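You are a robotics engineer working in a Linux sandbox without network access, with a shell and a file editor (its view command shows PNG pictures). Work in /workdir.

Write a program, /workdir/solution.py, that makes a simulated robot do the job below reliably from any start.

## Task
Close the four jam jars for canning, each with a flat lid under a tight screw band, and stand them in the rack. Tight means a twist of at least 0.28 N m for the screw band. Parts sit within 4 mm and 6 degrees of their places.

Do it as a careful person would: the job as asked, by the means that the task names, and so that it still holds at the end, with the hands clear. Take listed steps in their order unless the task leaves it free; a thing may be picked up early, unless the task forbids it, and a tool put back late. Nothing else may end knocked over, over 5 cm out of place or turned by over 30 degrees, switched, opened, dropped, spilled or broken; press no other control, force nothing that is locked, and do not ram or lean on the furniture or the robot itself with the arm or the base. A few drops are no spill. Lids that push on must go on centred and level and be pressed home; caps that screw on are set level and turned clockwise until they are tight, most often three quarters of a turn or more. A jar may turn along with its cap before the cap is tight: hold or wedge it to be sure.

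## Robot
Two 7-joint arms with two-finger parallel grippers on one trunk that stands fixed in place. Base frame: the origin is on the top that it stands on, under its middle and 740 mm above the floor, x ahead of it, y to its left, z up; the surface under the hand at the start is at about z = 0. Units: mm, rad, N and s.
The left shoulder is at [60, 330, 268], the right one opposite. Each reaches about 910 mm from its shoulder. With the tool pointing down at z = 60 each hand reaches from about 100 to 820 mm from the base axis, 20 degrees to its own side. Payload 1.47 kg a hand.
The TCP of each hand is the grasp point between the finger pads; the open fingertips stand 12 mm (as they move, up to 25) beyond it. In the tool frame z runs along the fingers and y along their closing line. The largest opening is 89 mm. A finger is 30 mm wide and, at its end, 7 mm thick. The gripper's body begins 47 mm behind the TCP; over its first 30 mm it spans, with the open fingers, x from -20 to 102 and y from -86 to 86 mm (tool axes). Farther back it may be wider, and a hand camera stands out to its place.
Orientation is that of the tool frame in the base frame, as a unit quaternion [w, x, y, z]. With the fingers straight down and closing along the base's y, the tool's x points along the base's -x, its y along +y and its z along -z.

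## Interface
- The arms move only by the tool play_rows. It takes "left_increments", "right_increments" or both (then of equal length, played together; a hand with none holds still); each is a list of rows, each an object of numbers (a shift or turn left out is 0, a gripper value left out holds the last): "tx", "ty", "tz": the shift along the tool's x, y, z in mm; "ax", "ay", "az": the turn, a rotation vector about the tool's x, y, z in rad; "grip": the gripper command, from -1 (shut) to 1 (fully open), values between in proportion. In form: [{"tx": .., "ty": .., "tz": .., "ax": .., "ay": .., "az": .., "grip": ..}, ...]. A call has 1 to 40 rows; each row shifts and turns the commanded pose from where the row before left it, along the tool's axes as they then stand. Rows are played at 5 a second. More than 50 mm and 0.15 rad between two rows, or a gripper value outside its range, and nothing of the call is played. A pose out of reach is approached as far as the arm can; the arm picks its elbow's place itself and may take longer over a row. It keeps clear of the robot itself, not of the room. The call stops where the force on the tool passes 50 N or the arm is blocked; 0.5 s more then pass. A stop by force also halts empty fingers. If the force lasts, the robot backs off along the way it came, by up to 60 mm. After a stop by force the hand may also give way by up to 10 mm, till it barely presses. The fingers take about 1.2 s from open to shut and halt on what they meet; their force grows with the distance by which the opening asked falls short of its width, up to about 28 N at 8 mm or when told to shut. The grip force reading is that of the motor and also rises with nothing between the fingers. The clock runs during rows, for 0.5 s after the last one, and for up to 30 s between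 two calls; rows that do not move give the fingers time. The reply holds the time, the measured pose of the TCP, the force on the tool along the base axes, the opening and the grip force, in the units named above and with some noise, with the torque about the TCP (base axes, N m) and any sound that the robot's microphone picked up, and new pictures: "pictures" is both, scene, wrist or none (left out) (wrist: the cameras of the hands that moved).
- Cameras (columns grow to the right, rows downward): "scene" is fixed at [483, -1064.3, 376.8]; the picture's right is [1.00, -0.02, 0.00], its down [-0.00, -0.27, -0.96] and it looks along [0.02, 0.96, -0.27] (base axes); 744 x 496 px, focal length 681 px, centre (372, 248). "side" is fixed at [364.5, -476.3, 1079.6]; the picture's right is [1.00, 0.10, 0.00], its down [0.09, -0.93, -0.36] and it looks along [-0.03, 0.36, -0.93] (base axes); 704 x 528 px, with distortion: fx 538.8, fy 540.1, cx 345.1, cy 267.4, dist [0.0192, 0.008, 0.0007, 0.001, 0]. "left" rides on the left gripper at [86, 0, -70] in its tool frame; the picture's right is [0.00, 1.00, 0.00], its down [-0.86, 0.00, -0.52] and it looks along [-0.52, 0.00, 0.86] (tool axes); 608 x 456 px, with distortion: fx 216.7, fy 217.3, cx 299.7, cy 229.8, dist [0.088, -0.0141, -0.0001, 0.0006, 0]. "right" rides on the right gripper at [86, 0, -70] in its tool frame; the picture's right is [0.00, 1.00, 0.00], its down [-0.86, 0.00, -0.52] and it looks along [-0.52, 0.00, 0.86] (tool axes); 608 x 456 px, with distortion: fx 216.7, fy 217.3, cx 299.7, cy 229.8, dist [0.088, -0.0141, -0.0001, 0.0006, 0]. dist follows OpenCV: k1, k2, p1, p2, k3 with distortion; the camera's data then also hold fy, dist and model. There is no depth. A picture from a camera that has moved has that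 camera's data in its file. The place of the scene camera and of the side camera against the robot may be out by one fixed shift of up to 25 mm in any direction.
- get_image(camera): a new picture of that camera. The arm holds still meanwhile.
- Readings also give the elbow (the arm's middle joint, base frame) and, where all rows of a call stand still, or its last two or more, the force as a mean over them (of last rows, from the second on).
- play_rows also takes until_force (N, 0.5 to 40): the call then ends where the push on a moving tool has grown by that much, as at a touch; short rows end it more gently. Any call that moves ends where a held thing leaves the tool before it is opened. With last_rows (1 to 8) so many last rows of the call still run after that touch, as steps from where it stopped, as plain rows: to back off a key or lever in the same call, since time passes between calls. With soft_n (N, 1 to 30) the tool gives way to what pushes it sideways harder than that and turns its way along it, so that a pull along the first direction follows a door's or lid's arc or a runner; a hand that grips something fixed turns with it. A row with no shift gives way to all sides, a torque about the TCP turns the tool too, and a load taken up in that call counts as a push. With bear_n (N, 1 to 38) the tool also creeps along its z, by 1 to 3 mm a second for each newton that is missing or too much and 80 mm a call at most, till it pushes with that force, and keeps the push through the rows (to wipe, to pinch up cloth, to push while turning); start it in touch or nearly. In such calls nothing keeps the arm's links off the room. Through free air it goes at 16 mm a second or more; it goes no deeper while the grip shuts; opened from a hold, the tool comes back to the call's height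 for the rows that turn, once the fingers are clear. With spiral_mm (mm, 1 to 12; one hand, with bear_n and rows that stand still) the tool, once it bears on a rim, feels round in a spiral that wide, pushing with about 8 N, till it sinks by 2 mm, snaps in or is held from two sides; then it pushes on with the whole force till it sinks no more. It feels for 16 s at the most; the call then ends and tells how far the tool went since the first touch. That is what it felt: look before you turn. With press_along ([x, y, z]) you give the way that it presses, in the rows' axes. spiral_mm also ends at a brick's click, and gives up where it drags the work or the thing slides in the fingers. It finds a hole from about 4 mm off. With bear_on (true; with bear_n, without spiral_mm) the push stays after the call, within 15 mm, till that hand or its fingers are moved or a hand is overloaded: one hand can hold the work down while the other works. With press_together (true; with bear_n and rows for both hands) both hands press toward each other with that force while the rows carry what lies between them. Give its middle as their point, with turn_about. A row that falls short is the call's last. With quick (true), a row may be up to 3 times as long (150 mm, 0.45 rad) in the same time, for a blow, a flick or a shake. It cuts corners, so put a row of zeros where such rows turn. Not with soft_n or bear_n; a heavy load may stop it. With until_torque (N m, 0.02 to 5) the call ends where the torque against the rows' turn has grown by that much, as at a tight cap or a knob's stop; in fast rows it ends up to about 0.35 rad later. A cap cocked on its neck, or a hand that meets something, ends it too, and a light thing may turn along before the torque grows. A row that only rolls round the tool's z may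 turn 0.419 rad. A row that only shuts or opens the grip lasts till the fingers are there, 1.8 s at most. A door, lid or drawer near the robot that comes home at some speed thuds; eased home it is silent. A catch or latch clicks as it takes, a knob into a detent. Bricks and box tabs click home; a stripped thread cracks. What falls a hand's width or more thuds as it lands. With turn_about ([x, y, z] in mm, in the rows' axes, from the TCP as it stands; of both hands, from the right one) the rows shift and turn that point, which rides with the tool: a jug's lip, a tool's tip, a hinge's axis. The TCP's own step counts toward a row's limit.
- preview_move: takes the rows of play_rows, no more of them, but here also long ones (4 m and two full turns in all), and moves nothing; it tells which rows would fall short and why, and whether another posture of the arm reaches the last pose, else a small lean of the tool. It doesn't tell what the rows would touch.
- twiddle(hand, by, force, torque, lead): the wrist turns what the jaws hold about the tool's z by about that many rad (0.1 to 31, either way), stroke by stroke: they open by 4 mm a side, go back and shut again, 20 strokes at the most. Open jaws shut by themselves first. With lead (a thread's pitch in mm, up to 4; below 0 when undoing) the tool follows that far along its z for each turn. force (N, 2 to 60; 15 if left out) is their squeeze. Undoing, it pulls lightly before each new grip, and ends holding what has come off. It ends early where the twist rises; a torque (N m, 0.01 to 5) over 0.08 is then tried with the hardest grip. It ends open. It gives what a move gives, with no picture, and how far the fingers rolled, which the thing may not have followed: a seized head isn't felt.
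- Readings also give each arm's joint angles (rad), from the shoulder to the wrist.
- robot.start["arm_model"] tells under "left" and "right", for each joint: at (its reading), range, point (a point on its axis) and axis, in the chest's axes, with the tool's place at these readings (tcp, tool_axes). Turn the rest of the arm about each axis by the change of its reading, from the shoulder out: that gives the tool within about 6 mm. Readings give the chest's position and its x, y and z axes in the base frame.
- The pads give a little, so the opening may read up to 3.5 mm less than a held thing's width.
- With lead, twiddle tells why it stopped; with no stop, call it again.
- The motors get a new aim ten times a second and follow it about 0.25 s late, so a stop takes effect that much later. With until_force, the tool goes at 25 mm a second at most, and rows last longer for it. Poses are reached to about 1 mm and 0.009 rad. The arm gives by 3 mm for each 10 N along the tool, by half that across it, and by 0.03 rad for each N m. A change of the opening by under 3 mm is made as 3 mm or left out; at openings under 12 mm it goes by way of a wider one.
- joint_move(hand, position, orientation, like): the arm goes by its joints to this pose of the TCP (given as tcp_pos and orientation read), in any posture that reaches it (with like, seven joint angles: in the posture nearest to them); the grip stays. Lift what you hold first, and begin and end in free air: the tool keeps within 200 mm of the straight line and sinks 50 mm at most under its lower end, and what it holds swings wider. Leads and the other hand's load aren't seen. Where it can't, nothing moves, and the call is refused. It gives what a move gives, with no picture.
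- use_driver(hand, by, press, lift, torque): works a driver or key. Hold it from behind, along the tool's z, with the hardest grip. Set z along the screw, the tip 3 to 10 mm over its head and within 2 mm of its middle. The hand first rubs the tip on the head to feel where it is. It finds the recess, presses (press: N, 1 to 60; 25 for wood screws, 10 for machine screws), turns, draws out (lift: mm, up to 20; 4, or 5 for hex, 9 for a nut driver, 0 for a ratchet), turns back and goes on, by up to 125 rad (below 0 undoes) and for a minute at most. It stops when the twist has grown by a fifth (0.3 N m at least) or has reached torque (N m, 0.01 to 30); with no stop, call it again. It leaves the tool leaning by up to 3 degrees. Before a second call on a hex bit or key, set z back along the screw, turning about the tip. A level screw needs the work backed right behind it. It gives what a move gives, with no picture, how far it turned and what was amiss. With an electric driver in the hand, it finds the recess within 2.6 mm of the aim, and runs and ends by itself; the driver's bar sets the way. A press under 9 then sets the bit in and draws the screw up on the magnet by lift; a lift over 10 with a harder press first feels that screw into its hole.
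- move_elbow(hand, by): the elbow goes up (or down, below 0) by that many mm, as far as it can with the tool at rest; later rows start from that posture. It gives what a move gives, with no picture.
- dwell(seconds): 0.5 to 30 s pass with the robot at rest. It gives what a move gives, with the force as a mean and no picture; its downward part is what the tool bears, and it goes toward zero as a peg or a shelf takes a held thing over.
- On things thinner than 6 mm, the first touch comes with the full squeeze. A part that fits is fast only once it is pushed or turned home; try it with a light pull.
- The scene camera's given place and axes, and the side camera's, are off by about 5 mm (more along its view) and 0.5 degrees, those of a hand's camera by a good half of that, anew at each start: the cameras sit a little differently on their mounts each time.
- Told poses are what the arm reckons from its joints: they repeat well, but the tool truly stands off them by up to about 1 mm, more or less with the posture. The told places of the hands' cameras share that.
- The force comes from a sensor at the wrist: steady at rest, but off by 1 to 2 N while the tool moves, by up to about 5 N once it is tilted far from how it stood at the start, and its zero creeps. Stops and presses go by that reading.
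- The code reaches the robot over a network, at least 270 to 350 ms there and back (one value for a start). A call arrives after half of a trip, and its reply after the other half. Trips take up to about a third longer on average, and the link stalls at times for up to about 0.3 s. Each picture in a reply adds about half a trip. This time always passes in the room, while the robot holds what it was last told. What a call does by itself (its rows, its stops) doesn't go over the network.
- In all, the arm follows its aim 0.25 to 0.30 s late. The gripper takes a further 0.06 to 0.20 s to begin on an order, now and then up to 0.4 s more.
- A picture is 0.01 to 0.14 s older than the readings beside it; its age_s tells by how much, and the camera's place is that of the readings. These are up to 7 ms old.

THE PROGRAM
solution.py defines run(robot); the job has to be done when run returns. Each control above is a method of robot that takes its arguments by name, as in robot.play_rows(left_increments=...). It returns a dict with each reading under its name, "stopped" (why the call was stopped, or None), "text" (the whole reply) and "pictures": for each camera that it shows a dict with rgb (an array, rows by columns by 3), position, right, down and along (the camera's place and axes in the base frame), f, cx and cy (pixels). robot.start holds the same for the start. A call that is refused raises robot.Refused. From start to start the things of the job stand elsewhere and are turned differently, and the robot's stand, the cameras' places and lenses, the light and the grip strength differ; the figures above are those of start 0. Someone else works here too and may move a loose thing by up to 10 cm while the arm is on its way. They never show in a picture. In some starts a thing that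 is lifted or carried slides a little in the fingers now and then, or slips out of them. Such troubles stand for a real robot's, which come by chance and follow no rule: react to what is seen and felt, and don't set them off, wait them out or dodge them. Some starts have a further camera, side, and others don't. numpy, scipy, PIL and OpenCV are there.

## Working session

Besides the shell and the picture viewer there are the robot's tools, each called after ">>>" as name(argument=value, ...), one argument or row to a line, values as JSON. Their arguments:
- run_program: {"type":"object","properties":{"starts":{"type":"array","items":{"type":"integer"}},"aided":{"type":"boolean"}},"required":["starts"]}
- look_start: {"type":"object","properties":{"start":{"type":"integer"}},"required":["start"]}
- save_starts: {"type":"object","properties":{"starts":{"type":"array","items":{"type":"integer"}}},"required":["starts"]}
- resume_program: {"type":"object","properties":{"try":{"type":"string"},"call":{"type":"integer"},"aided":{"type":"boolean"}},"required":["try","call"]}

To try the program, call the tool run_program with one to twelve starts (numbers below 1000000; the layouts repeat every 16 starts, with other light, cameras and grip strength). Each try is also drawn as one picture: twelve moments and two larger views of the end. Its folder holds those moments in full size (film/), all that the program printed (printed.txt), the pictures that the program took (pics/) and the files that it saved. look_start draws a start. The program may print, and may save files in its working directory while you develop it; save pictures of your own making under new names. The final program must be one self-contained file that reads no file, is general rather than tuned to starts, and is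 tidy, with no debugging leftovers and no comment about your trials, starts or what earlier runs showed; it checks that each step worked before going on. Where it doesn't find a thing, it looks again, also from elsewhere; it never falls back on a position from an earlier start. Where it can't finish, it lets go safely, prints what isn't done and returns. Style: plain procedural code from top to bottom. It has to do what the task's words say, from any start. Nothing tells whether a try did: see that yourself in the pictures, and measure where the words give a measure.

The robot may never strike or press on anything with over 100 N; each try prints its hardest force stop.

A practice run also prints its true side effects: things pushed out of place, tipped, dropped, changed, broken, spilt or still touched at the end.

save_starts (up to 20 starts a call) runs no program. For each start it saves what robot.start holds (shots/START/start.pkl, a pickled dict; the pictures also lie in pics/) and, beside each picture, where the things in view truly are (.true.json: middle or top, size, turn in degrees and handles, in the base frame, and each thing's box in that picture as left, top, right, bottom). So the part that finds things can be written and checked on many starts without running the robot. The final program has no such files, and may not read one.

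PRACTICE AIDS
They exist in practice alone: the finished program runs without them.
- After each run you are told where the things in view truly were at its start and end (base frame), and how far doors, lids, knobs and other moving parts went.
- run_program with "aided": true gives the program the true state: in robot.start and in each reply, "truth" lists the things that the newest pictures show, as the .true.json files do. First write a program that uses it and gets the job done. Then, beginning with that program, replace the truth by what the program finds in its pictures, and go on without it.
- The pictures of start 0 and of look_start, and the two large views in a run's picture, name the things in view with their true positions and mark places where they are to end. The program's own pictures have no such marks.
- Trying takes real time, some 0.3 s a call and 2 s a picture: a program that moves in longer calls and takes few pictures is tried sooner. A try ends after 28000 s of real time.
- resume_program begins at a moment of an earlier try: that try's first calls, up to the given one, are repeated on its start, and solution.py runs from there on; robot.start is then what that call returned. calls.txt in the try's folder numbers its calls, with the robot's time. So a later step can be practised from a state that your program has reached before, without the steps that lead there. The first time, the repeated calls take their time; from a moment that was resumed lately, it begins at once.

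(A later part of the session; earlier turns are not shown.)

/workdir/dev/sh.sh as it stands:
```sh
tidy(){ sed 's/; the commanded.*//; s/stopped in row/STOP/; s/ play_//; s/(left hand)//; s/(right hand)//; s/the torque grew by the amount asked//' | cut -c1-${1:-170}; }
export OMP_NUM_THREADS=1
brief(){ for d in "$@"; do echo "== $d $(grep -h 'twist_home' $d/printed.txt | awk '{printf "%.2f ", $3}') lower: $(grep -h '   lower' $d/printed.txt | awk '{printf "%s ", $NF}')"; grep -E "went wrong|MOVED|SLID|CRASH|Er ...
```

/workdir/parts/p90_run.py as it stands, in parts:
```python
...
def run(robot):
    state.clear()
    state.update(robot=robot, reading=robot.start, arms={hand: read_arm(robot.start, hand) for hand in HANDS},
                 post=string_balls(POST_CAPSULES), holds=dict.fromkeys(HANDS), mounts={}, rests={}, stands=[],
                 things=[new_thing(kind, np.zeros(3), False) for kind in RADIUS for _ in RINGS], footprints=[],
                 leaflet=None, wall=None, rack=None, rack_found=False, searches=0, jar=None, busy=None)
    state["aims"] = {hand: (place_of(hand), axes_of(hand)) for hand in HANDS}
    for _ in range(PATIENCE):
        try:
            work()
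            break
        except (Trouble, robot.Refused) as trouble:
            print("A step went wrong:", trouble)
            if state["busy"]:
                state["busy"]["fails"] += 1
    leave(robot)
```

>>> run_program(
  starts=[0,2,3,6],
  aided=true,
)

```text
start 0: the program ran to its end; ended at 620 s after 308 calls; force stops 0; side effects: none; picture: runs/015_start0/film.png
truly, at the start (base frame, mm): canning rack middle [431.0, -119.0, 27.0], turned 115.0 degrees; strawberry jam jar middle [252.0, 3.0, 38.0], turned 153.0 degrees; flat lid middle [182.0, 98.0, 22.0], turned -45.0 degrees; strawberry jam jar middle [619.0, -222.0, 38.0], turned 120.0 degrees; flat lid middle [592.0, -313.0, 22.0], turned -45.0 degrees; strawberry jam jar middle [308.0, 97.0, 38.0], turned 130.0 degrees; flat lid middle [115.0, 30.0, 22.0], turned -45.0 degrees; strawberry jam jar middle [283.0, -345.0, 38.0], turned -98.0 degrees; flat lid middle [525.0, -381.0, 22.0], turned -45.0 degrees; screw band middle [72.0, 197.0, 7.0], turned 164.0 degrees; screw band middle [815.0, -259.0, 7.0], turned -96.0 degrees; screw band middle [186.0, -224.0, 7.0], turned -51.0 degrees; screw band middle [595.0, -415.0, 7.0], turned 139.0 degrees; leaflet middle [643.0, 9.0, 133.0], turned -48.0 degrees
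truly, at the end (base frame, mm): canning rack middle [431.0, -119.0, 27.0], turned 115.0 degrees; strawberry jam jar middle [330.0, 13.0, 38.0], turned 153.0 degrees; flat lid middle [491.0, -141.0, 84.0], turned -49.0 degrees; strawberry jam jar middle [619.0, -222.0, 38.0], turned 120.0 degrees; flat lid middle [592.0, -313.0, 22.0], turned -45.0 degrees; strawberry jam jar middle [308.0, 97.0, 38.0], turned 130.0 degrees; flat lid middle [115.0, 30.0, 22.0], turned -45.0 degrees; strawberry jam jar middle [491.0, -141.0, 46.0], turned 154.0 degrees; flat lid middle [525.0, -381.0, 22.0], turned -45.0 degrees; screw band middle [72.0, 197.0, 7.0], turned 164.0 degrees; screw band middle [815.0, -259.0, 7.0], turned -96.0 degrees; screw band middle [186.0, -224.0, 7.0], turned -51.0 degrees; screw band middle [491.0, -141.0, 81.0], turned -167.0 degrees; leaflet middle [643.0, 9.0, 133.0], turned -48.0 degrees

start 2: the program ran to its end; ended at 1191 s after 611 calls; force stops 0; side effects: none; picture: runs/015_start2/film.png
truly, at the start (base frame, mm): canning rack middle [356.0, 42.0, 27.0], turned 131.0 degrees; strawberry jam jar middle [750.0, 346.0, 38.0], turned -159.0 degrees; flat lid middle [592.0, 313.0, 22.0], turned -135.0 degrees; strawberry jam jar middle [285.0, 284.0, 38.0], turned 55.0 degrees; flat lid middle [182.0, -98.0, 22.0], turned -135.0 degrees; strawberry jam jar middle [447.0, 329.0, 38.0], turned 33.0 degrees; flat lid middle [525.0, 381.0, 22.0], turned -135.0 degrees; strawberry jam jar middle [167.0, 222.0, 38.0], turned -122.0 degrees; flat lid middle [115.0, -30.0, 22.0], turned -135.0 degrees; screw band middle [401.0, 200.0, 7.0], turned -58.0 degrees; screw band middle [240.0, -176.0, 7.0], turned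 -144.0 degrees; screw band middle [627.0, 494.0, 7.0], turned 34.0 degrees; screw band middle [1.0, -213.0, 7.0], turned -173.0 degrees; leaflet middle [639.0, -46.0, 133.0], turned -129.0 degrees
truly, at the end (base frame, mm): canning rack middle [356.0, 42.0, 27.0], turned 131.0 degrees; strawberry jam jar middle [750.0, 346.0, 38.0], turned -159.0 degrees; flat lid middle [592.0, 313.0, 22.0], turned -135.0 degrees; strawberry jam jar middle [269.0, 313.0, 38.0], turned 69.0 degrees; flat lid middle [551.0, 80.0, 2.0], turned 3.0 degrees; strawberry jam jar middle [447.0, 329.0, 38.0], turned 33.0 degrees; flat lid middle [268.0, -77.0, 76.0], turned -9.0 degrees; strawberry jam jar middle [269.0, -77.0, 38.0], turned -168.0 degrees; flat lid middle [115.0, -30.0, 22.0], turned -135.0 degrees; screw band middle [401.0, 200.0, 7.0], turned -58.0 degrees; screw band middle [269.0, -77.0, 76.0], turned -48.0 degrees; screw band middle [627.0, 494.0, 7.0], turned 34.0 degrees; screw band middle [1.0, -213.0, 7.0], turned -173.0 degrees; leaflet middle [639.0, -46.0, 133.0], turned -129.0 degrees

start 3: the program ran to its end; ended at 833 s after 448 calls; force stops 0; side effects: jam band2 is still touched; picture: runs/015_start3/film.png
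truly, at the start (base frame, mm): canning rack middle [380.0, -202.0, 27.0], turned 47.0 degrees; strawberry jam jar middle [217.0, 112.0, 38.0], turned 47.0 degrees; flat lid middle [182.0, 27.0, 22.0], turned -45.0 degrees; strawberry jam jar middle [301.0, -372.0, 38.0], turned 166.0 degrees; flat lid middle [592.0, -383.0, 22.0], turned -45.0 degrees; strawberry jam jar middle [-57.0, -145.0, 38.0], turned -137.0 degrees; flat lid middle [115.0, -41.0, 22.0], turned -45.0 degrees; strawberry jam jar middle [483.0, -346.0, 38.0], turned 15.0 degrees; flat lid middle [525.0, -451.0, 22.0], turned -45.0 degrees; screw band middle [71.0, 176.0, 7.0], turned -52.0 degrees; screw band middle [464.0, -521.0, 7.0], turned 45.0 degrees; screw band middle [141.0, -219.0, 7.0], turned -74.0 degrees; screw band middle [613.0, -527.0, 7.0], turned 174.0 degrees; leaflet middle [524.0, 41.0, 133.0], turned -48.0 degrees
truly, at the end (base frame, mm): canning rack middle [380.0, -202.0, 27.0], turned 47.0 degrees; strawberry jam jar middle [217.0, 112.0, 38.0], turned 47.0 degrees; flat lid middle [182.0, 27.0, 22.0], turned -45.0 degrees; strawberry jam jar middle [301.0, -372.0, 38.0], turned 166.0 degrees; flat lid middle [195.0, -121.0, 161.0], turned 24.0 degrees; strawberry jam jar middle [194.0, -120.0, 123.0], turned -124.0 degrees; flat lid middle [115.0, -41.0, 22.0], turned -45.0 degrees; strawberry jam jar middle [483.0, -346.0, 38.0], turned 15.0 degrees; flat lid middle [262.0, -82.0, 2.0], turned 170.0 degrees; screw band middle [71.0, 176.0, 7.0], turned -52.0 degrees; screw band middle [194.0, -120.0, 160.0], turned 49.0 degrees; screw band middle [141.0, -219.0, 7.0], turned -74.0 degrees; screw band middle [613.0, -527.0, 7.0], turned 174.0 degrees; leaflet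 middle [524.0, 41.0, 133.0], turned -48.0 degrees

start 6: the program ran to its end; ended at 686 s after 329 calls; force stops 0; side effects: none; picture: runs/015_start6/film.png
truly, at the start (base frame, mm): canning rack middle [287.0, 60.0, 27.0], turned 154.0 degrees; strawberry jam jar middle [688.0, 380.0, 38.0], turned -164.0 degrees; flat lid middle [522.0, 242.0, 22.0], turned -135.0 degrees; strawberry jam jar middle [196.0, -115.0, 38.0], turned -2.0 degrees; flat lid middle [112.0, -168.0, 22.0], turned -135.0 degrees; strawberry jam jar middle [372.0, 257.0, 38.0], turned -102.0 degrees; flat lid middle [454.0, 310.0, 22.0], turned -135.0 degrees; strawberry jam jar middle [-95.0, -195.0, 38.0], turned -146.0 degrees; flat lid middle [44.0, -100.0, 22.0], turned -135.0 degrees; screw band middle [595.0, 144.0, 7.0], turned -54.0 degrees; screw band middle [236.0, -306.0, 7.0], turned 157.0 degrees; screw band middle [484.0, 407.0, 7.0], turned 69.0 degrees; screw band middle [145.0, -229.0, 7.0], turned -4.0 degrees; leaflet middle [548.0, -164.0, 133.0], turned -137.0 degrees
truly, at the end (base frame, mm): canning rack middle [287.0, 60.0, 27.0], turned 154.0 degrees; strawberry jam jar middle [688.0, 380.0, 38.0], turned -164.0 degrees; flat lid middle [486.0, 90.0, 2.0], turned -140.0 degrees; strawberry jam jar middle [196.0, -115.0, 38.0], turned -2.0 degrees; flat lid middle [112.0, -168.0, 22.0], turned -135.0 degrees; strawberry jam jar middle [372.0, 257.0, 38.0], turned -102.0 degrees; flat lid middle [307.0, 0.0, 84.0], turned 83.0 degrees; strawberry jam jar middle [308.0, 0.0, 46.0], turned -104.0 degrees; flat lid middle [44.0, -100.0, 22.0], turned -135.0 degrees; screw band middle [595.0, 144.0, 7.0], turned -54.0 degrees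; screw band middle [236.0, -306.0, 7.0], turned 157.0 degrees; screw band middle [308.0, 0.0, 81.0], turned 53.0 degrees; screw band middle [145.0, -229.0, 7.0], turned -4.0 degrees; leaflet middle [548.0, -164.0, 133.0], turned -137.0 degrees
```

```bash
cd /workdir && source dev/sh.sh; for s in 0 2 3 6; do echo "== $s"; grep -E "^(TAKE|TURN|SET_|FLIPP|PUT|RUN_|TIGHT|STOW|A step|SEARCH)|UPTURNED|SLID|Error" runs/015_start$s/printed.txt | sed 's/ (real.*//; s/A step went wrong/!/; s/ by .*//; s/  */ /g' | cut -c1-60 | uniq -c | sed 's/^ *1 //; s/^ *//' | head -42 | tr '\n' ';'; echo; done
```

```text
== 0
TAKE right lid[185. 99. 25.] 0.0;TURN_OVER right;SET_ASIDE left;TAKE right band[ 596. -417. 14.5] 0.0;TURN_OVER right;SET_ASIDE left;FLIPPED;TAKE right lid[ 254. -105. 5.] 0.0;pin lid UPTURNED [ 254.3 -107.1 5. ];pin lid UPTURNED [ 254.3 -106.7 5. ];TURN_OVER right;!: the left arm was stopped on its way;TAKE right lid[350. 174. 5.] 0.0;PUT_LID right jar[ 284. -345. 76.];TAKE right band[182. -63. 14.5] 0.0;pin band UPTURNED [180.5 -61.6 14.5];TURN_OVER right;!: the left arm was stopped on its way;TURN_OVER right;SET_ASIDE left;TAKE right band[225.3 -59.6 14.5] 0.0;RUN_BAND_DOWN right jar[ 283.8 -347.7 78.3];SLID [-0.7 0. 3. ];TIGHTEN right;STOW right 2;_stow2(hand, ring); raise RuntimeError("test over");RuntimeError: test over;
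== 2
TAKE left lid[182. -96. 25.] 0.0;TURN_OVER left;SET_ASIDE right;TAKE left band[ 239. -174. 14.5] 0.0;TURN_OVER left;SET_ASIDE right;FLIPPED;TAKE left jar[170. 222. 76.] 0.4;SET_ASIDE left;TAKE left lid[512. 108. 5.] 0.0;pin lid UPTURNED [509.8 106.9 5. ];!: the fingers missed the lid;TAKE left lid[509.8 106.9 5. ] 0.0;!: the lid is not where it was;TAKE left lid[551. 84. 5.] -0.2;pin lid UPTURNED [550.3 81.8 5. ];!: the fingers missed the lid;TAKE left lid[524. 381. 25.] 0.0;PUT_LID left jar[269.6 -74.9 76. ];TAKE left band[ 314. -162. 14.5] 0.0;pin band UPTURNED [ 315.4 -163.2 14.5];TURN_OVER left;RUN_BAND_DOWN right jar[268.9 -75.1 78.3];!: the band has not taken the thread;RUN_BAND_DOWN right jar[268.6 -76.7 78.3];!: the jar is not where it was;SET_ASIDE right;!: the place for the band is not free;SET_ASIDE right;!: the place for the band is not free;SET_ASIDE right;!: the place for the band is not free;SET_ASIDE right;!: the place for the band is not free;SET_ASIDE right;!: the place for the band is not free;SET_ASIDE right;SLID [-0.5 0.4 7. ];!: the place for the band is not free;SET_ASIDE right;SLID [-1.2 0.8 7.1];!: the place for the band is not free;
== 3
TAKE right lid[ 524. -450. 25.] 0.0;TURN_OVER right;!: the right hand was stopped on its way;TAKE left lid[332. -87. 5.] 0.0;TURN_OVER left;SET_ASIDE right;TAKE right band[ 464. -519. 14.5] 0.0;TURN_OVER right;SET_ASIDE left;FLIPPED;TAKE right jar[ -37. -132. 76.] 0.2;SET_ASIDE right;TAKE left lid[254. -75. 5.] 0.0;pin lid UPTURNED [254.7 -75.3 5. ];!: the fingers missed the lid;TAKE left lid[254.7 -75.3 5. ] 0.0;pin lid UPTURNED [256.5 -77.2 5. ];!: the fingers missed the lid;TAKE left lid[256.5 -77.2 5. ] 0.2;pin lid UPTURNED [261.8 -82.1 5. ];!: the fingers missed the lid;TAKE right lid[ 593. -381. 25.]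 0.0;PUT_LID right jar[329.4 -59.6 76. ];TAKE right band[299. 15. 14.5] 0.0;pin band UPTURNED [299.7 17.2 14.5];TURN_OVER right;RUN_BAND_DOWN left jar[329.1 -58.6 78.3];!: the band has not taken the thread;RUN_BAND_DOWN left jar[329.4 -59.8 78.3];!: the jar is not where it was;SET_ASIDE left;!: the place for the band is not free;SET_ASIDE left;!: the place for the band is not free;SET_ASIDE left;!: the place for the band is not free;15 !: the left hand fell short;
== 6
TAKE left lid[521. 240. 25.] 0.0;TURN_OVER left;SET_ASIDE right;TAKE left band[482. 405. 14.5] 0.0;TURN_OVER left;SET_ASIDE right;FLIPPED;TAKE right jar[ -94. -192. 76.] 0.2;SET_ASIDE right;TAKE left lid[482. 75. 5.] 0.0;pin lid UPTURNED [481.1 75.7 5. ];TURN_OVER left;!: the right hand missed the lid;TAKE left lid[485. 78. 5.] 0.0;pin lid UPTURNED [482.7 79.6 5. ];!: the fingers missed the lid;TAKE left lid[482.7 79.6 5. ] 0.0;pin lid UPTURNED [485.5 84.6 5. ];!: the fingers missed the lid;TAKE left lid[455.9 306.8 25. ] 0.0;PUT_LID left jar[434.6 164.4 76. ];TAKE left band[ 302. -132. 14.5] 0.0;pin band UPTURNED [ 300.4 -134.8 14.5];TURN_OVER left;RUN_BAND_DOWN right jar[434.5 165.1 78.3];TIGHTEN right;STOW right 3;_stow2(hand, ring); raise RuntimeError("test over");RuntimeError: test over;
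```

```bash
cd /workdir && source dev/sh.sh; t(){ grep -vE "dwell|picture" | tidy ${1:-150} | sed 's/ Tz=[-0-9.]*//; s/t=[0-9.]* //'; }; grep -B4 "^TROUBLE in turn_over" runs/015_start0/printed.txt | t 260; grep -B5 "^TROUBLE in turn_over" runs/015_start3/printed.txt | t; grep -B4 "^TROUBLE in turn_over" runs/015_start6/printed.txt | t; echo; grep -h -A4 "pin lid UPTURNED" runs/015_start*/printed.txt | grep -E "x9|grip|x6" | t; echo; grep -m2 -B5 "^TROUBLE.*fell short" runs/015_start3/printed.txt | t 300; grep -A16 -m1 TURN_OVER runs/015_start2/printed.txt | t | tail -8
```

```text
  [152] r joint p=[476.2, 19.2, 256.0] yaw=16 F=[0.5, 0.7, 0.5] w=52.4  
  [153] r joint p=[466.0, 46.7, 316.6] yaw=39 F=[-0.2, 1.0, 0.8] w=52.4  
  [154] r joint p=[409.6, -18.2, 380.5] yaw=0 F=[-0.2, 0.4, 1.1] w=50.4  
  [156] l joint p=[99.0, 556.5, 420.1] yaw=80 F=[0.1, 0.6, -0.1] w=70.4 stopped : the held thing left the tool
TROUBLE in turn_over the left arm was stopped on its way
--
  [200] r joint p=[435.7, 81.4, 315.7] yaw=116 F=[0.3, 0.5, 0.7] w=60.1  
  [201] r joint p=[410.0, -8.5, 380.1] yaw=90 F=[0.1, 0.5, 0.8] w=60.1  
  [203] l joint p=[99.5, 445.6, 470.6] yaw=80 F=[-0.4, 0.3, 0.0] w=76.3  
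  [204] l joint p=[393.4, 106.9, 650.5] yaw=4 F=[0.3, 0.2, 0.3] w=76.3 stopped : the arm was blocked (forearm on something outside)
TROUBLE in turn_over the left arm was stopped on its way
  [58] l joint p=[335.0, 109.9, 379.6] yaw=0 F=[0.6, -1.3, -0.6] w=69.9  
  [60] l x18 force6 p=[334.4, 21.6, 379.9] yaw=0 F=[0.8, -1.2, -0.5] w=69.9  
  [61] l grip0.12 p=[334.4, 22.2, 379.2] yaw=0 F=[1.03, -0.92, -0.52] w=53.1  
  [62] r grip0.57 p=[334.5, -17.4, 379.7] yaw=45 F=[-0.6, -0.45, 0.78] w=69.9  
  [63] r x5 p=[334.4, -69.5, 379.3] yaw=0 F=[-0.6, -0.3, -0.1] w=69.9 STOP 4 : the held thing left the tool
TROUBLE in turn_over the right hand was stopped on its way
  [191] r x18 force6 p=[399.7, -19.0, 280.0] yaw=-29 F=[-1.4, -0.5, 1.3] w=69.4  
  [192] r grip0.12 p=[399.6, -19.3, 280.0] yaw=-29 F=[-1.19, -0.3, 1.08] w=49.5  
  [193] r grip0.57 p=[399.6, -19.3, 279.9] yaw=-29 F=[-1.2, -0.31, 1.12] w=69.4  
  [194] r x6 p=[357.7, -96.8, 280.1] yaw=-29 F=[-1.2, -0.1, 1.0] w=69.4  
TROUBLE in turn_over the right hand missed the lid

  [147] r x9 force6 p=[254.6, -106.4, 22.3] yaw=-20 F=[0.1, 0.0, 0.5] w=69.5  
  [148] r grip0.12 p=[254.7, -106.4, 23.1] yaw=-20 F=[-0.22, -0.35, 2.29] w=52.4  
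  [149] r x6 p=[254.5, -106.9, 134.9] yaw=-20 F=[-0.1, -0.2, 0.3] w=52.4  
  [175] l x9 force6 p=[510.0, 106.6, 23.3] yaw=-109 F=[0.1, 0.1, 2.6] w=69.8  
  [176] l grip0.12 p=[513.0, 105.6, 26.8] yaw=-109 F=[1.48, -0.43, 5.98] w=50.5  
  [196] l x9 force6 p=[548.6, 83.6, 24.4] yaw=140 F=[0.1, 0.0, 0.5] w=70.1  
  [197] l grip0.12 p=[549.3, 83.9, 25.8] yaw=140 F=[0.36, 0.32, 1.44] w=50.5  
  [185] l x9 force6 p=[254.9, -74.9, 22.1] yaw=-134 F=[0.4, -0.1, 0.0] w=69.5  
  [186] l grip0.12 p=[255.1, -76.0, 24.2] yaw=-134 F=[-0.07, 0.53, 2.26] w=50.4  
  [195] l x9 force6 p=[256.4, -77.2, 21.6] yaw=-134 F=[0.5, 0.1, -0.1] w=69.5  
  [196] l grip0.12 p=[257.0, -78.0, 24.4] yaw=-134 F=[0.07, 0.46, 2.97] w=50.0 STOP 1 : the held thing left the tool
  [205] l x9 force6 p=[259.3, -81.3, 24.3] yaw=-9 F=[0.4, 0.0, -0.2] w=69.9  
  [206] l grip0.12 p=[259.3, -81.8, 25.5] yaw=-9 F=[0.24, -0.08, 0.72] w=50.0  
  [177] l x9 force6 p=[480.9, 76.1, 21.8] yaw=-17 F=[0.1, 0.0, 0.3] w=69.4  
  [178] l grip0.12 p=[482.0, 74.8, 25.0] yaw=-17 F=[-0.52, -0.26, 3.73] w=51.1 STOP 1 : the held thing left the tool
  [179] l x6 p=[480.6, 74.9, 137.0] yaw=-17 F=[0.3, 0.1, 0.0] w=50.7  
  [219] l x9 force6 p=[482.4, 79.9, 21.8] yaw=-17 F=[0.3, 0.4, 0.2] w=69.8  
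  [220] l grip0.12 p=[483.8, 78.7, 24.9] yaw=-17 F=[-0.13, -0.33, 3.44] w=50.3 STOP 1 : the held thing left the tool
  [229] l x9 force6 p=[485.8, 84.6, 21.7] yaw=-17 F=[0.3, 0.0, 0.0] w=70.6  
  [230] l grip0.12 p=[486.0, 84.6, 24.7] yaw=-17 F=[-0.64, 0.12, 4.45] w=50.7  

A step went wrong: the place for the band is not free
MAKE_SAFE (real 1286)
  [393] l grip-1.00 p=[194.1, -120.3, 91.5] yaw=-129 F=[0.0, 0.59, 0.08] w=60.5  
  [394] l x11 p=[194.1, -120.9, 177.1] yaw=-129 F=[-0.1, 0.1, -0.2] w=60.5  {'left hand out of reach, approached as far as the arm can': 'row 9 (row 9: the arm would meet the other arm; short by 4.0 mm and 0.0 rad)'}
TROUBLE in make_safe the left hand fell short
A step went wrong: the left hand fell short
MAKE_SAFE (real 1297)
  [396] l grip-1.00 p=[194.1, -120.7, 176.8] yaw=-129 F=[-0.18, 0.09, -0.2] w=60.5  
  [397] l x3 p=[194.1, -120.7, 176.8] yaw=-129 F=[-0.2, 0.1, -0.1] w=60.5  {'left hand out of reach, approached as far as the arm can': 'row 1 (row 1: the arm would meet the other arm; short by 8.0 mm and 0.0 rad)'}
TROUBLE in make_safe the left hand fell short
  [68] r x18 force6 p=[410.1, -21.2, 280.0] yaw=-180 F=[0.4, -1.1, 0.7] w=70.1  
  [69] r grip0.12 p=[410.2, -21.9, 281.0] yaw=180 F=[0.26, -1.46, 2.0] w=52.7  
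  [70] l grip0.57 p=[410.0, 16.6, 279.9] yaw=0 F=[-3.17, 1.92, -3.41] w=70.4  
  [71] l x5 p=[409.9, 86.8, 279.3] yaw=-90 F=[-3.5, 1.8, -2.6] w=70.4  
SET_ASIDE right (real 166)
  [72] l joint p=[686.5, 392.3, 248.0] yaw=34 F=[-1.8, -1.7, 1.8] w=70.4  
  [73] l joint p=[664.6, 469.8, 274.0] yaw=26 F=[-1.0, -1.4, 1.9] w=70.4  
  [74] l joint p=[610.5, 531.6, 304.6] yaw=26 F=[-0.6, -1.6, 1.7] w=70.4  
```

```bash
cd /workdir; ls; ls parts dev runs | head -150; wc -l parts/*
```

```text
dev
parts
pics
runs
shots
solution.py
start0
tools_common.py
view
dev:
_v.py
aided.py
build.py
cam.py
carve.py
ed.py
fake.py
flip.py
kin.py
lib0.py
log.py
mkprobe.py
mont.py
mot0.py
mounts007.pkl
off.py
plan_view.py
probe.py
sh.sh
t_col.py
t_drift.py
t_gamma.py
t_geo.py
t_hold.py
t_inhand.py
t_inhand2.py
t_lidedge.py
t_lidset.py
t_look.py
t_mem.py
t_probe.py
t_rack.py
t_room.py
t_spot.py
t_stock.py
t_trace.py

parts:
p10_head.py
p15_read.py
p20_kin.py
p25_clear.py
p30_move.py
p40_cam.py
p45_room.py
p50_rack.py
p55_things.py
p58_look.py
p59_survey.py
p60_handle.py
p70_job.py
p90_run.py

runs:
002_start4
003_start4
004_start4
006_start20
006_start4
007_start0
007_start1
007_start2
007_start3
007_start4
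007_start5
007_start6
007_start7
008_start7
009_start32
009_start33
009_start34
009_start36
010_start32
010_start33
010_start34
010_start35
010_start36
010_start37
010_start38
010_start39
011_start49
011_start51
011_start54
011_start55
011_start56
011_start57
011_start58
011_start59
011_start60
011_start61
011_start62
011_start63
012_start54
013_start64
013_start66
013_start67
013_start68
013_start69
013_start70
013_start75
013_start77
014_start81
014_start83
014_start87
014_start88
014_start89
014_start90
014_start92
014_start94
015_start0
015_start2
015_start3
015_start6
  153 parts/p10_head.py
   26 parts/p15_read.py
  145 parts/p20_kin.py
  206 parts/p25_clear.py
  105 parts/p30_move.py
  132 parts/p40_cam.py
   51 parts/p45_room.py
   80 parts/p50_rack.py
   56 parts/p55_things.py
  102 parts/p58_look.py
  155 parts/p59_survey.py
  296 parts/p60_handle.py
  244 parts/p70_job.py
   80 parts/p90_run.py
 1831 total
```

```bash
cd /workdir; cat parts/p10_head* parts/p15_read* parts/p30_move*
```

```text
"""Close four jam jars with flat lids and screw bands and stand them in the rack.

The hand cameras find the things. Each jar gets a lid and then a band, which is
run down while the jar stands on the table. One hand then lifts the jar by its
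band into the other hand, twists the band tight and lowers the jar into the rack.
Lengths are in mm, angles in rad, forces in N and torques in N m.
"""
import itertools

import cv2
import numpy as np
from scipy import ndimage
from scipy.optimize import least_squares
from scipy.sparse.csgraph import dijkstra
from scipy.spatial import Delaunay
from scipy.spatial.distance import cdist
from scipy.spatial.transform import Rotation

HANDS = ("left", "right")
OTHER = {"left": "right", "right": "left"}
MIRROR = {"left": -1.0, "right": 1.0}
UP = np.array([0.0, 0.0, 1.0])
FULL_OPENING = 89.0
ARM_GAP = 16.0

# For each kind of thing: its size, how far its top lies beyond the TCP when
# it is held, and the openings that take it in and that hold it.
RADIUS = {"jar": 29.0, "lid": 26.5, "band": 30.5}
HEIGHT = {"jar": 76.0, "lid": 5.0, "band": 14.5}
DEPTH = {"jar": -26.0, "lid": 17.0, "band": 8.5}
OPEN = {"jar": 76.0, "lid": 70.0, "band": 76.0}
SHUT = {"jar": 0.0, "lid": 50.0, "band": 0.0}
# Heights of a lid's top and a band's top.
LID_ON_STAND, LID_ON_JAR, BAND_ON_JAR, BAND_HOME = 25.0, 78.3, 85.5, 80.5
PITCH, TIGHT, JAR_WEIGHT = 4.7, 0.28, 2.3
# The TCP's height when a thing is carried, the longest turn in one go, and
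# how far below its top the second hand holds a jar.
HOVER = {"jar": 200.0, "lid": 135.0, "band": 135.0}
STROKE = 4.8
HOLD_BELOW = 48.5
# How far a thing that has caught on its way down is shifted toward the side on which it rests.
NUDGE = {"jar": -2.0, "lid": -1.0, "band": 1.3}
# The greatest tilt of a band in the fingers that can be put right on the way.
SLIGHT = 0.15

# The rims that show in a picture: the mix of colours that falls outward across
# each, its radius, and how far below the top its near and its far half lie.
# Then the share of them that has to fit.
RIMS = {"jar": (((-1, 0, 1), 26.0, 8.5, 2.0), ((1, 0, -1), 22.3, 0.0, 3.5)),
        "lid": (((-1, 2.25, -1), 26.55, 2.0, 0.0),),
        "held lid": (((-1, 2.1, -1), 26.35, 1.0, 0.0),),
        "upturned lid": (((-1, 2, -1), 21.3, 3.0, 0.0), ((1, -2, 1), 25.65, 3.0, 3.0)),
        "band": (((-1, 0, 1), 30.25, 1.4, 0.6), ((1, 0, -1), 22.0, 0.6, 0.9)),
        "upturned band": (((-1, 0, 1), 30.25, 1.4, 0.6), ((1, 0, -1), 22.0, 13.5, 14.0))}
SURE = {"jar": 0.4, "lid": 0.55, "band": 0.55}
# How much a level thing in the fingers seems to be tilted, as the camera sees its rounded edge aslant.
SEEMING_TILT = {"lid": 0.009, "band": -0.01}
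# The colour that marks a thing, and rings (weight, depth below the top, inner
# and outer radius) in which that colour speaks for it or against it.
MARKS = {"jar": ("jam", ((0.4, 9, 0, 22), (0.3, 35, 0, 22), (0.35, 62, 0, 22), (-0.5, 9, 31, 40))),
         "lid": ("gold", ((1.0, 0, 0, 24), (-1.0, 0, 29, 35))),
         "band": ("steel", ((1.0, 0, 23.5, 28.5), (-0.7, 0, 0, 18), (-0.7, 0, 34, 40)))}

# The rack's rings and the dark dots in them, from the middle of its plate; its handles lie along x.
RINGS = 45.0 * np.array([[1, 1, 0], [-1, 1, 0], [-1, -1, 0], [1, -1, 0]])
DOTS = (RINGS[:, None] + RINGS * 12 / 45).reshape(-1, 3) + 8.0 * UP
PLATE_TOP, RING_TOP = 8.0, 40.0

# How far a jar has come, and the height of its top then.
BARE, LIDDED, BANDED, TIGHTENED, RACKED = range(5)
JAR_TOPS = (HEIGHT["jar"], LID_ON_JAR, BAND_HOME + 2, BAND_HOME, BAND_HOME + PLATE_TOP)
NEXT_PART = {BARE: "lid", LIDDED: "band"}
# Places from which the left hand surveys the table; the right one uses their mirror images.
LOOKOUTS = ((230, 140), (560, 220), (330, 400), (680, 60), (170, 100), (420, 60), (540, 420), (250, 220), (600, 160))
# How many steps may go wrong, and how often the whole table is searched in vain, before the job is given up.
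PATIENCE, SEARCHES = 24, 4

# Capsules (link, end, end, radius) round the right arm with all joints at zero,
# from its shoulder. The left arm is its mirror image.
ARM_CAPSULES = (
    (0, (0, 0, -250), (0, 0, -20), 55), (0, (-75, 0, -245), (-75, 0, -245), 25),
    (2, (0, -10, 0), (0, 72, 0), 52), (2, (0, 75, 50), (0, 75, 105), 50),
    (3, (0, 5, 105), (0, 0, 225), 52), (3, (52, 25, 293), (52, -70, 293), 52),
    (4, (12, -66, 335), (-25, -62, 375), 46), (4, (-25, 0, 380), (-25, 0, 485), 44),
    (5, (-25, -35, 510), (-25, -72, 580), 34), (5, (-25, -62, 635), (-25, 15, 635), 44),
    (6, (-60, 0, 640), (-95, 0, 630), 47), (6, (-101, 0, 670), (-101, 0, 735), 41),
)
# Postures that are tried, as a swing of the elbow and a roll of the forearm.
USUAL = ((0.0, 0.0), (0.6, 0.0), (-0.6, 0.0))
UNUSUAL = ((1.0, 0.0), (-1.0, 0.0), (0.0, 2.7), (0.0, -2.7), (0.6, 2.4), (-0.6, -2.4), (0.4, -2.6), (-0.4, 2.6))
JOINT_WEIGHTS = np.array([1, 1, 1, 1, 0.6, 0.6, 0.3])
# The camera post that stands between the arms.
POST_CAPSULES = (
    (0, (0, 0, 15), (0, 0, 50), 47), (0, (-15, 0, 120), (-190, 0, 760), 23),
    (0, (-85, -20, 94), (48, -15, 94), 18), (0, (-85, 20, 94), (48, 15, 94), 18),
)
# Corners of the leaflet's sheet: along its foot, toward its back, up.
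SHEET = np.array([[-210, -96, 0], [210, -96, 0], [210, 38, 265], [-210, 38, 265]], float)

state = {}
chance = np.random.default_rng(0)


class Trouble(Exception):
    """A step did not work out as planned."""


# ---------------------------------------------------------------- geometry

def wrap(angle):
    return (angle + np.pi) % (2 * np.pi) - np.pi


def heading(angle):
    angle = np.asarray(angle, float)
    return np.stack([np.cos(angle), np.sin(angle), np.zeros_like(angle)], -1)


def bearing(vector):
    return np.arctan2(vector[..., 1], vector[..., 0])


def length(vector):
    return np.linalg.norm(vector, axis=-1)


def apart(a, b):
    """Level distance between places."""
    return length((a - b)[..., :2])


def at_height(place, z):
    return np.array([place[0], place[1], z], float)


def turn(rotation_vector):
    return Rotation.from_rotvec(rotation_vector).as_matrix()


def turn_vector(axes):
    return Rotation.from_matrix(axes).as_rotvec()


def tool_down(yaw, lean=0.0, toward=0.0):
    """Tool axes with the camera on the side yaw and the fingers leaning toward a bearing."""
    x = heading(yaw)
    return turn(lean * np.cross(heading(toward), UP)) @ np.stack([x, np.cross(x, UP), -UP], 1)


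def tip_length(opening):
    """How far the fingertips stand beyond the TCP; they swing on links of 55 mm."""
    return np.sqrt(55.0 ** 2 - (35.5 - (FULL_OPENING - opening) / 2) ** 2) - 30.0


# ---------------------------------------------------------------- readings

def call(control, **arguments):
    """Use one of the robot's controls and keep its readings."""
    reply = getattr(state["robot"], control)(**arguments)
    if "left_tcp_pos" in reply:
        state["reading"] = reply
    return reply


def place_of(hand):
    return np.array(state["reading"][hand + "_tcp_pos"], float)


def axes_of(hand):
    return Rotation.from_quat(np.roll(state["reading"][hand + "_orientation"], -1)).as_matrix()


def joints(hand):
    return np.array(state["reading"][hand + "_joint angles"], float)


def opening_of(hand):
    return min(state["reading"][hand + "_gripper_width"], FULL_OPENING)


# ---------------------------------------------------------------- moving

def settle(hand, reply, place, axes):
    """Note the pose from which the hand's next rows start, and see that its load is still there."""
    arrived = not reply["stopped"] and length(place_of(hand) - place) < 8
    state["aims"][hand] = (place, axes) if arrived else (place_of(hand), axes_of(hand))
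    hold = state["holds"][hand]
    if hold and abs(opening_of(hand) - hold["width"]) > 2.2:
        raise Trouble(f"the {hold['thing']['kind']} slipped in the {hand} hand")
    if not arrived and not reply["stopped"]:
        raise Trouble(f"the {hand} hand fell short")
    return arrived


def rows_along(axes, shift, spin, count, pivot):
    """Rows that shift a point of the tool evenly while the tool turns about it."""
    swing = pivot - turn(spin / count) @ pivot
    steps = [(*((axes @ turn(spin * k / count)).T @ shift / count + swing), *(spin / count)) for k in range(count)]
    return [dict(zip(("tx", "ty", "tz", "ax", "ay", "az"), map(float, step))) for step in steps]


def slide(hand, place, axes=None, step=30.0, **stops):
    """Move the tool in a straight line. False where it is stopped on the way."""
    start, start_axes = state["aims"][hand]
    axes = start_axes if axes is None else axes
    spin = turn_vector(start_axes.T @ axes)
    count = min(int(max(length(place - start) / step, length(spin) / 0.12)) + 1, 40)
    rows = rows_along(start_axes, place - start, spin, count, np.zeros(3))
    return settle(hand, call("play_rows", **{hand + "_increments": rows}, **stops), place, axes)


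def glide(hand, place, axes=None, step=30.0):
    """Move the tool in a straight line on which nothing should be in its way."""
    if not slide(hand, place, axes, step):
        raise Trouble(f"the {hand} hand was stopped on its way")


def rise(hand, z, step=20.0):
    place = state["aims"][hand][0]
    if place[2] < z - 1:
        glide(hand, at_height(place, z), step=step)


def screw(hand, angle, sink, step, pivot, **stops):
    """Roll the tool clockwise about a point while it sinks. False where it is stopped on the way."""
    (place, axes), pivot = state["aims"][hand], pivot * [1, 0, 0]
    rows = rows_along(axes, -sink * UP, angle * UP, min(int(np.ceil(abs(angle) / step)), 40), pivot)
    reply = call("play_rows", **{hand + "_increments": rows}, **stops)
    end = axes @ turn(angle * UP)
    return settle(hand, reply, place - sink * UP + axes @ pivot - end @ pivot, end)


def grip(hand, opening):
    """Drive the fingers toward an opening and give the one that they reach."""
    call("play_rows", **{hand + "_increments": [{"grip": float(2 * opening / FULL_OPENING - 1)}]})
    return opening_of(hand)


def swing(hand, posture, halvings=3):
    """Move the joints to a posture; in parts where the wrist straightens or the robot refuses. False where it still does."""
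    start, (places, axes, _) = joints(hand), forward(hand, posture)
    bent = np.abs(np.linspace(start[5], posture[5], 20)).min() > 0.4
    if bent or not halvings or np.abs(posture - start)[:6].max() < 0.6:
        try:
            reply = call("joint_move", hand=hand, position=places[0].tolist(), like=posture.tolist(),
                         orientation=np.roll(Rotation.from_matrix(axes[0]).as_quat(), 1).tolist())
            if not settle(hand, reply, places[0], axes[0]):
                raise Trouble(f"the {hand} arm was stopped on its way")
            return True
        except state["robot"].Refused:
            if not halvings:
                return False
    return swing(hand, (start + posture) / 2, halvings - 1) and swing(hand, posture, halvings - 1)


def travel(hand, goal):
    """Take the arm to a posture by joint moves that keep clear of everything. False where there is no way."""
    barred = []
    if np.abs(joints(hand) - goal).max() < 0.05 and length(forward(hand, goal)[0][0] - state["aims"][hand][0]) < 1:
        return True
    for _ in range(2):
        route = find_route(hand, joints(hand), goal, balls_now(OTHER[hand]), barred)
        if route is None:
            break
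        for posture in route:
            if not swing(hand, posture):
                barred.append((joints(hand), posture))
                break
        else:
            return True
    return False


def rest(hand):
    """Fold an arm out of the way; the other one makes room first where it has to."""
    if np.abs(joints(hand) - state["rests"][hand]).max() > 0.15 and not travel(hand, state["rests"][hand]):
        if not all(travel(arm, state["rests"][arm]) for arm in (OTHER[hand], hand)):
            raise Trouble(f"the {hand} arm cannot get out of the way")


def resting(hand):
    """The balls round an arm in its folded posture."""
    return arm_balls(hand, state["rests"][hand], FULL_OPENING)
```

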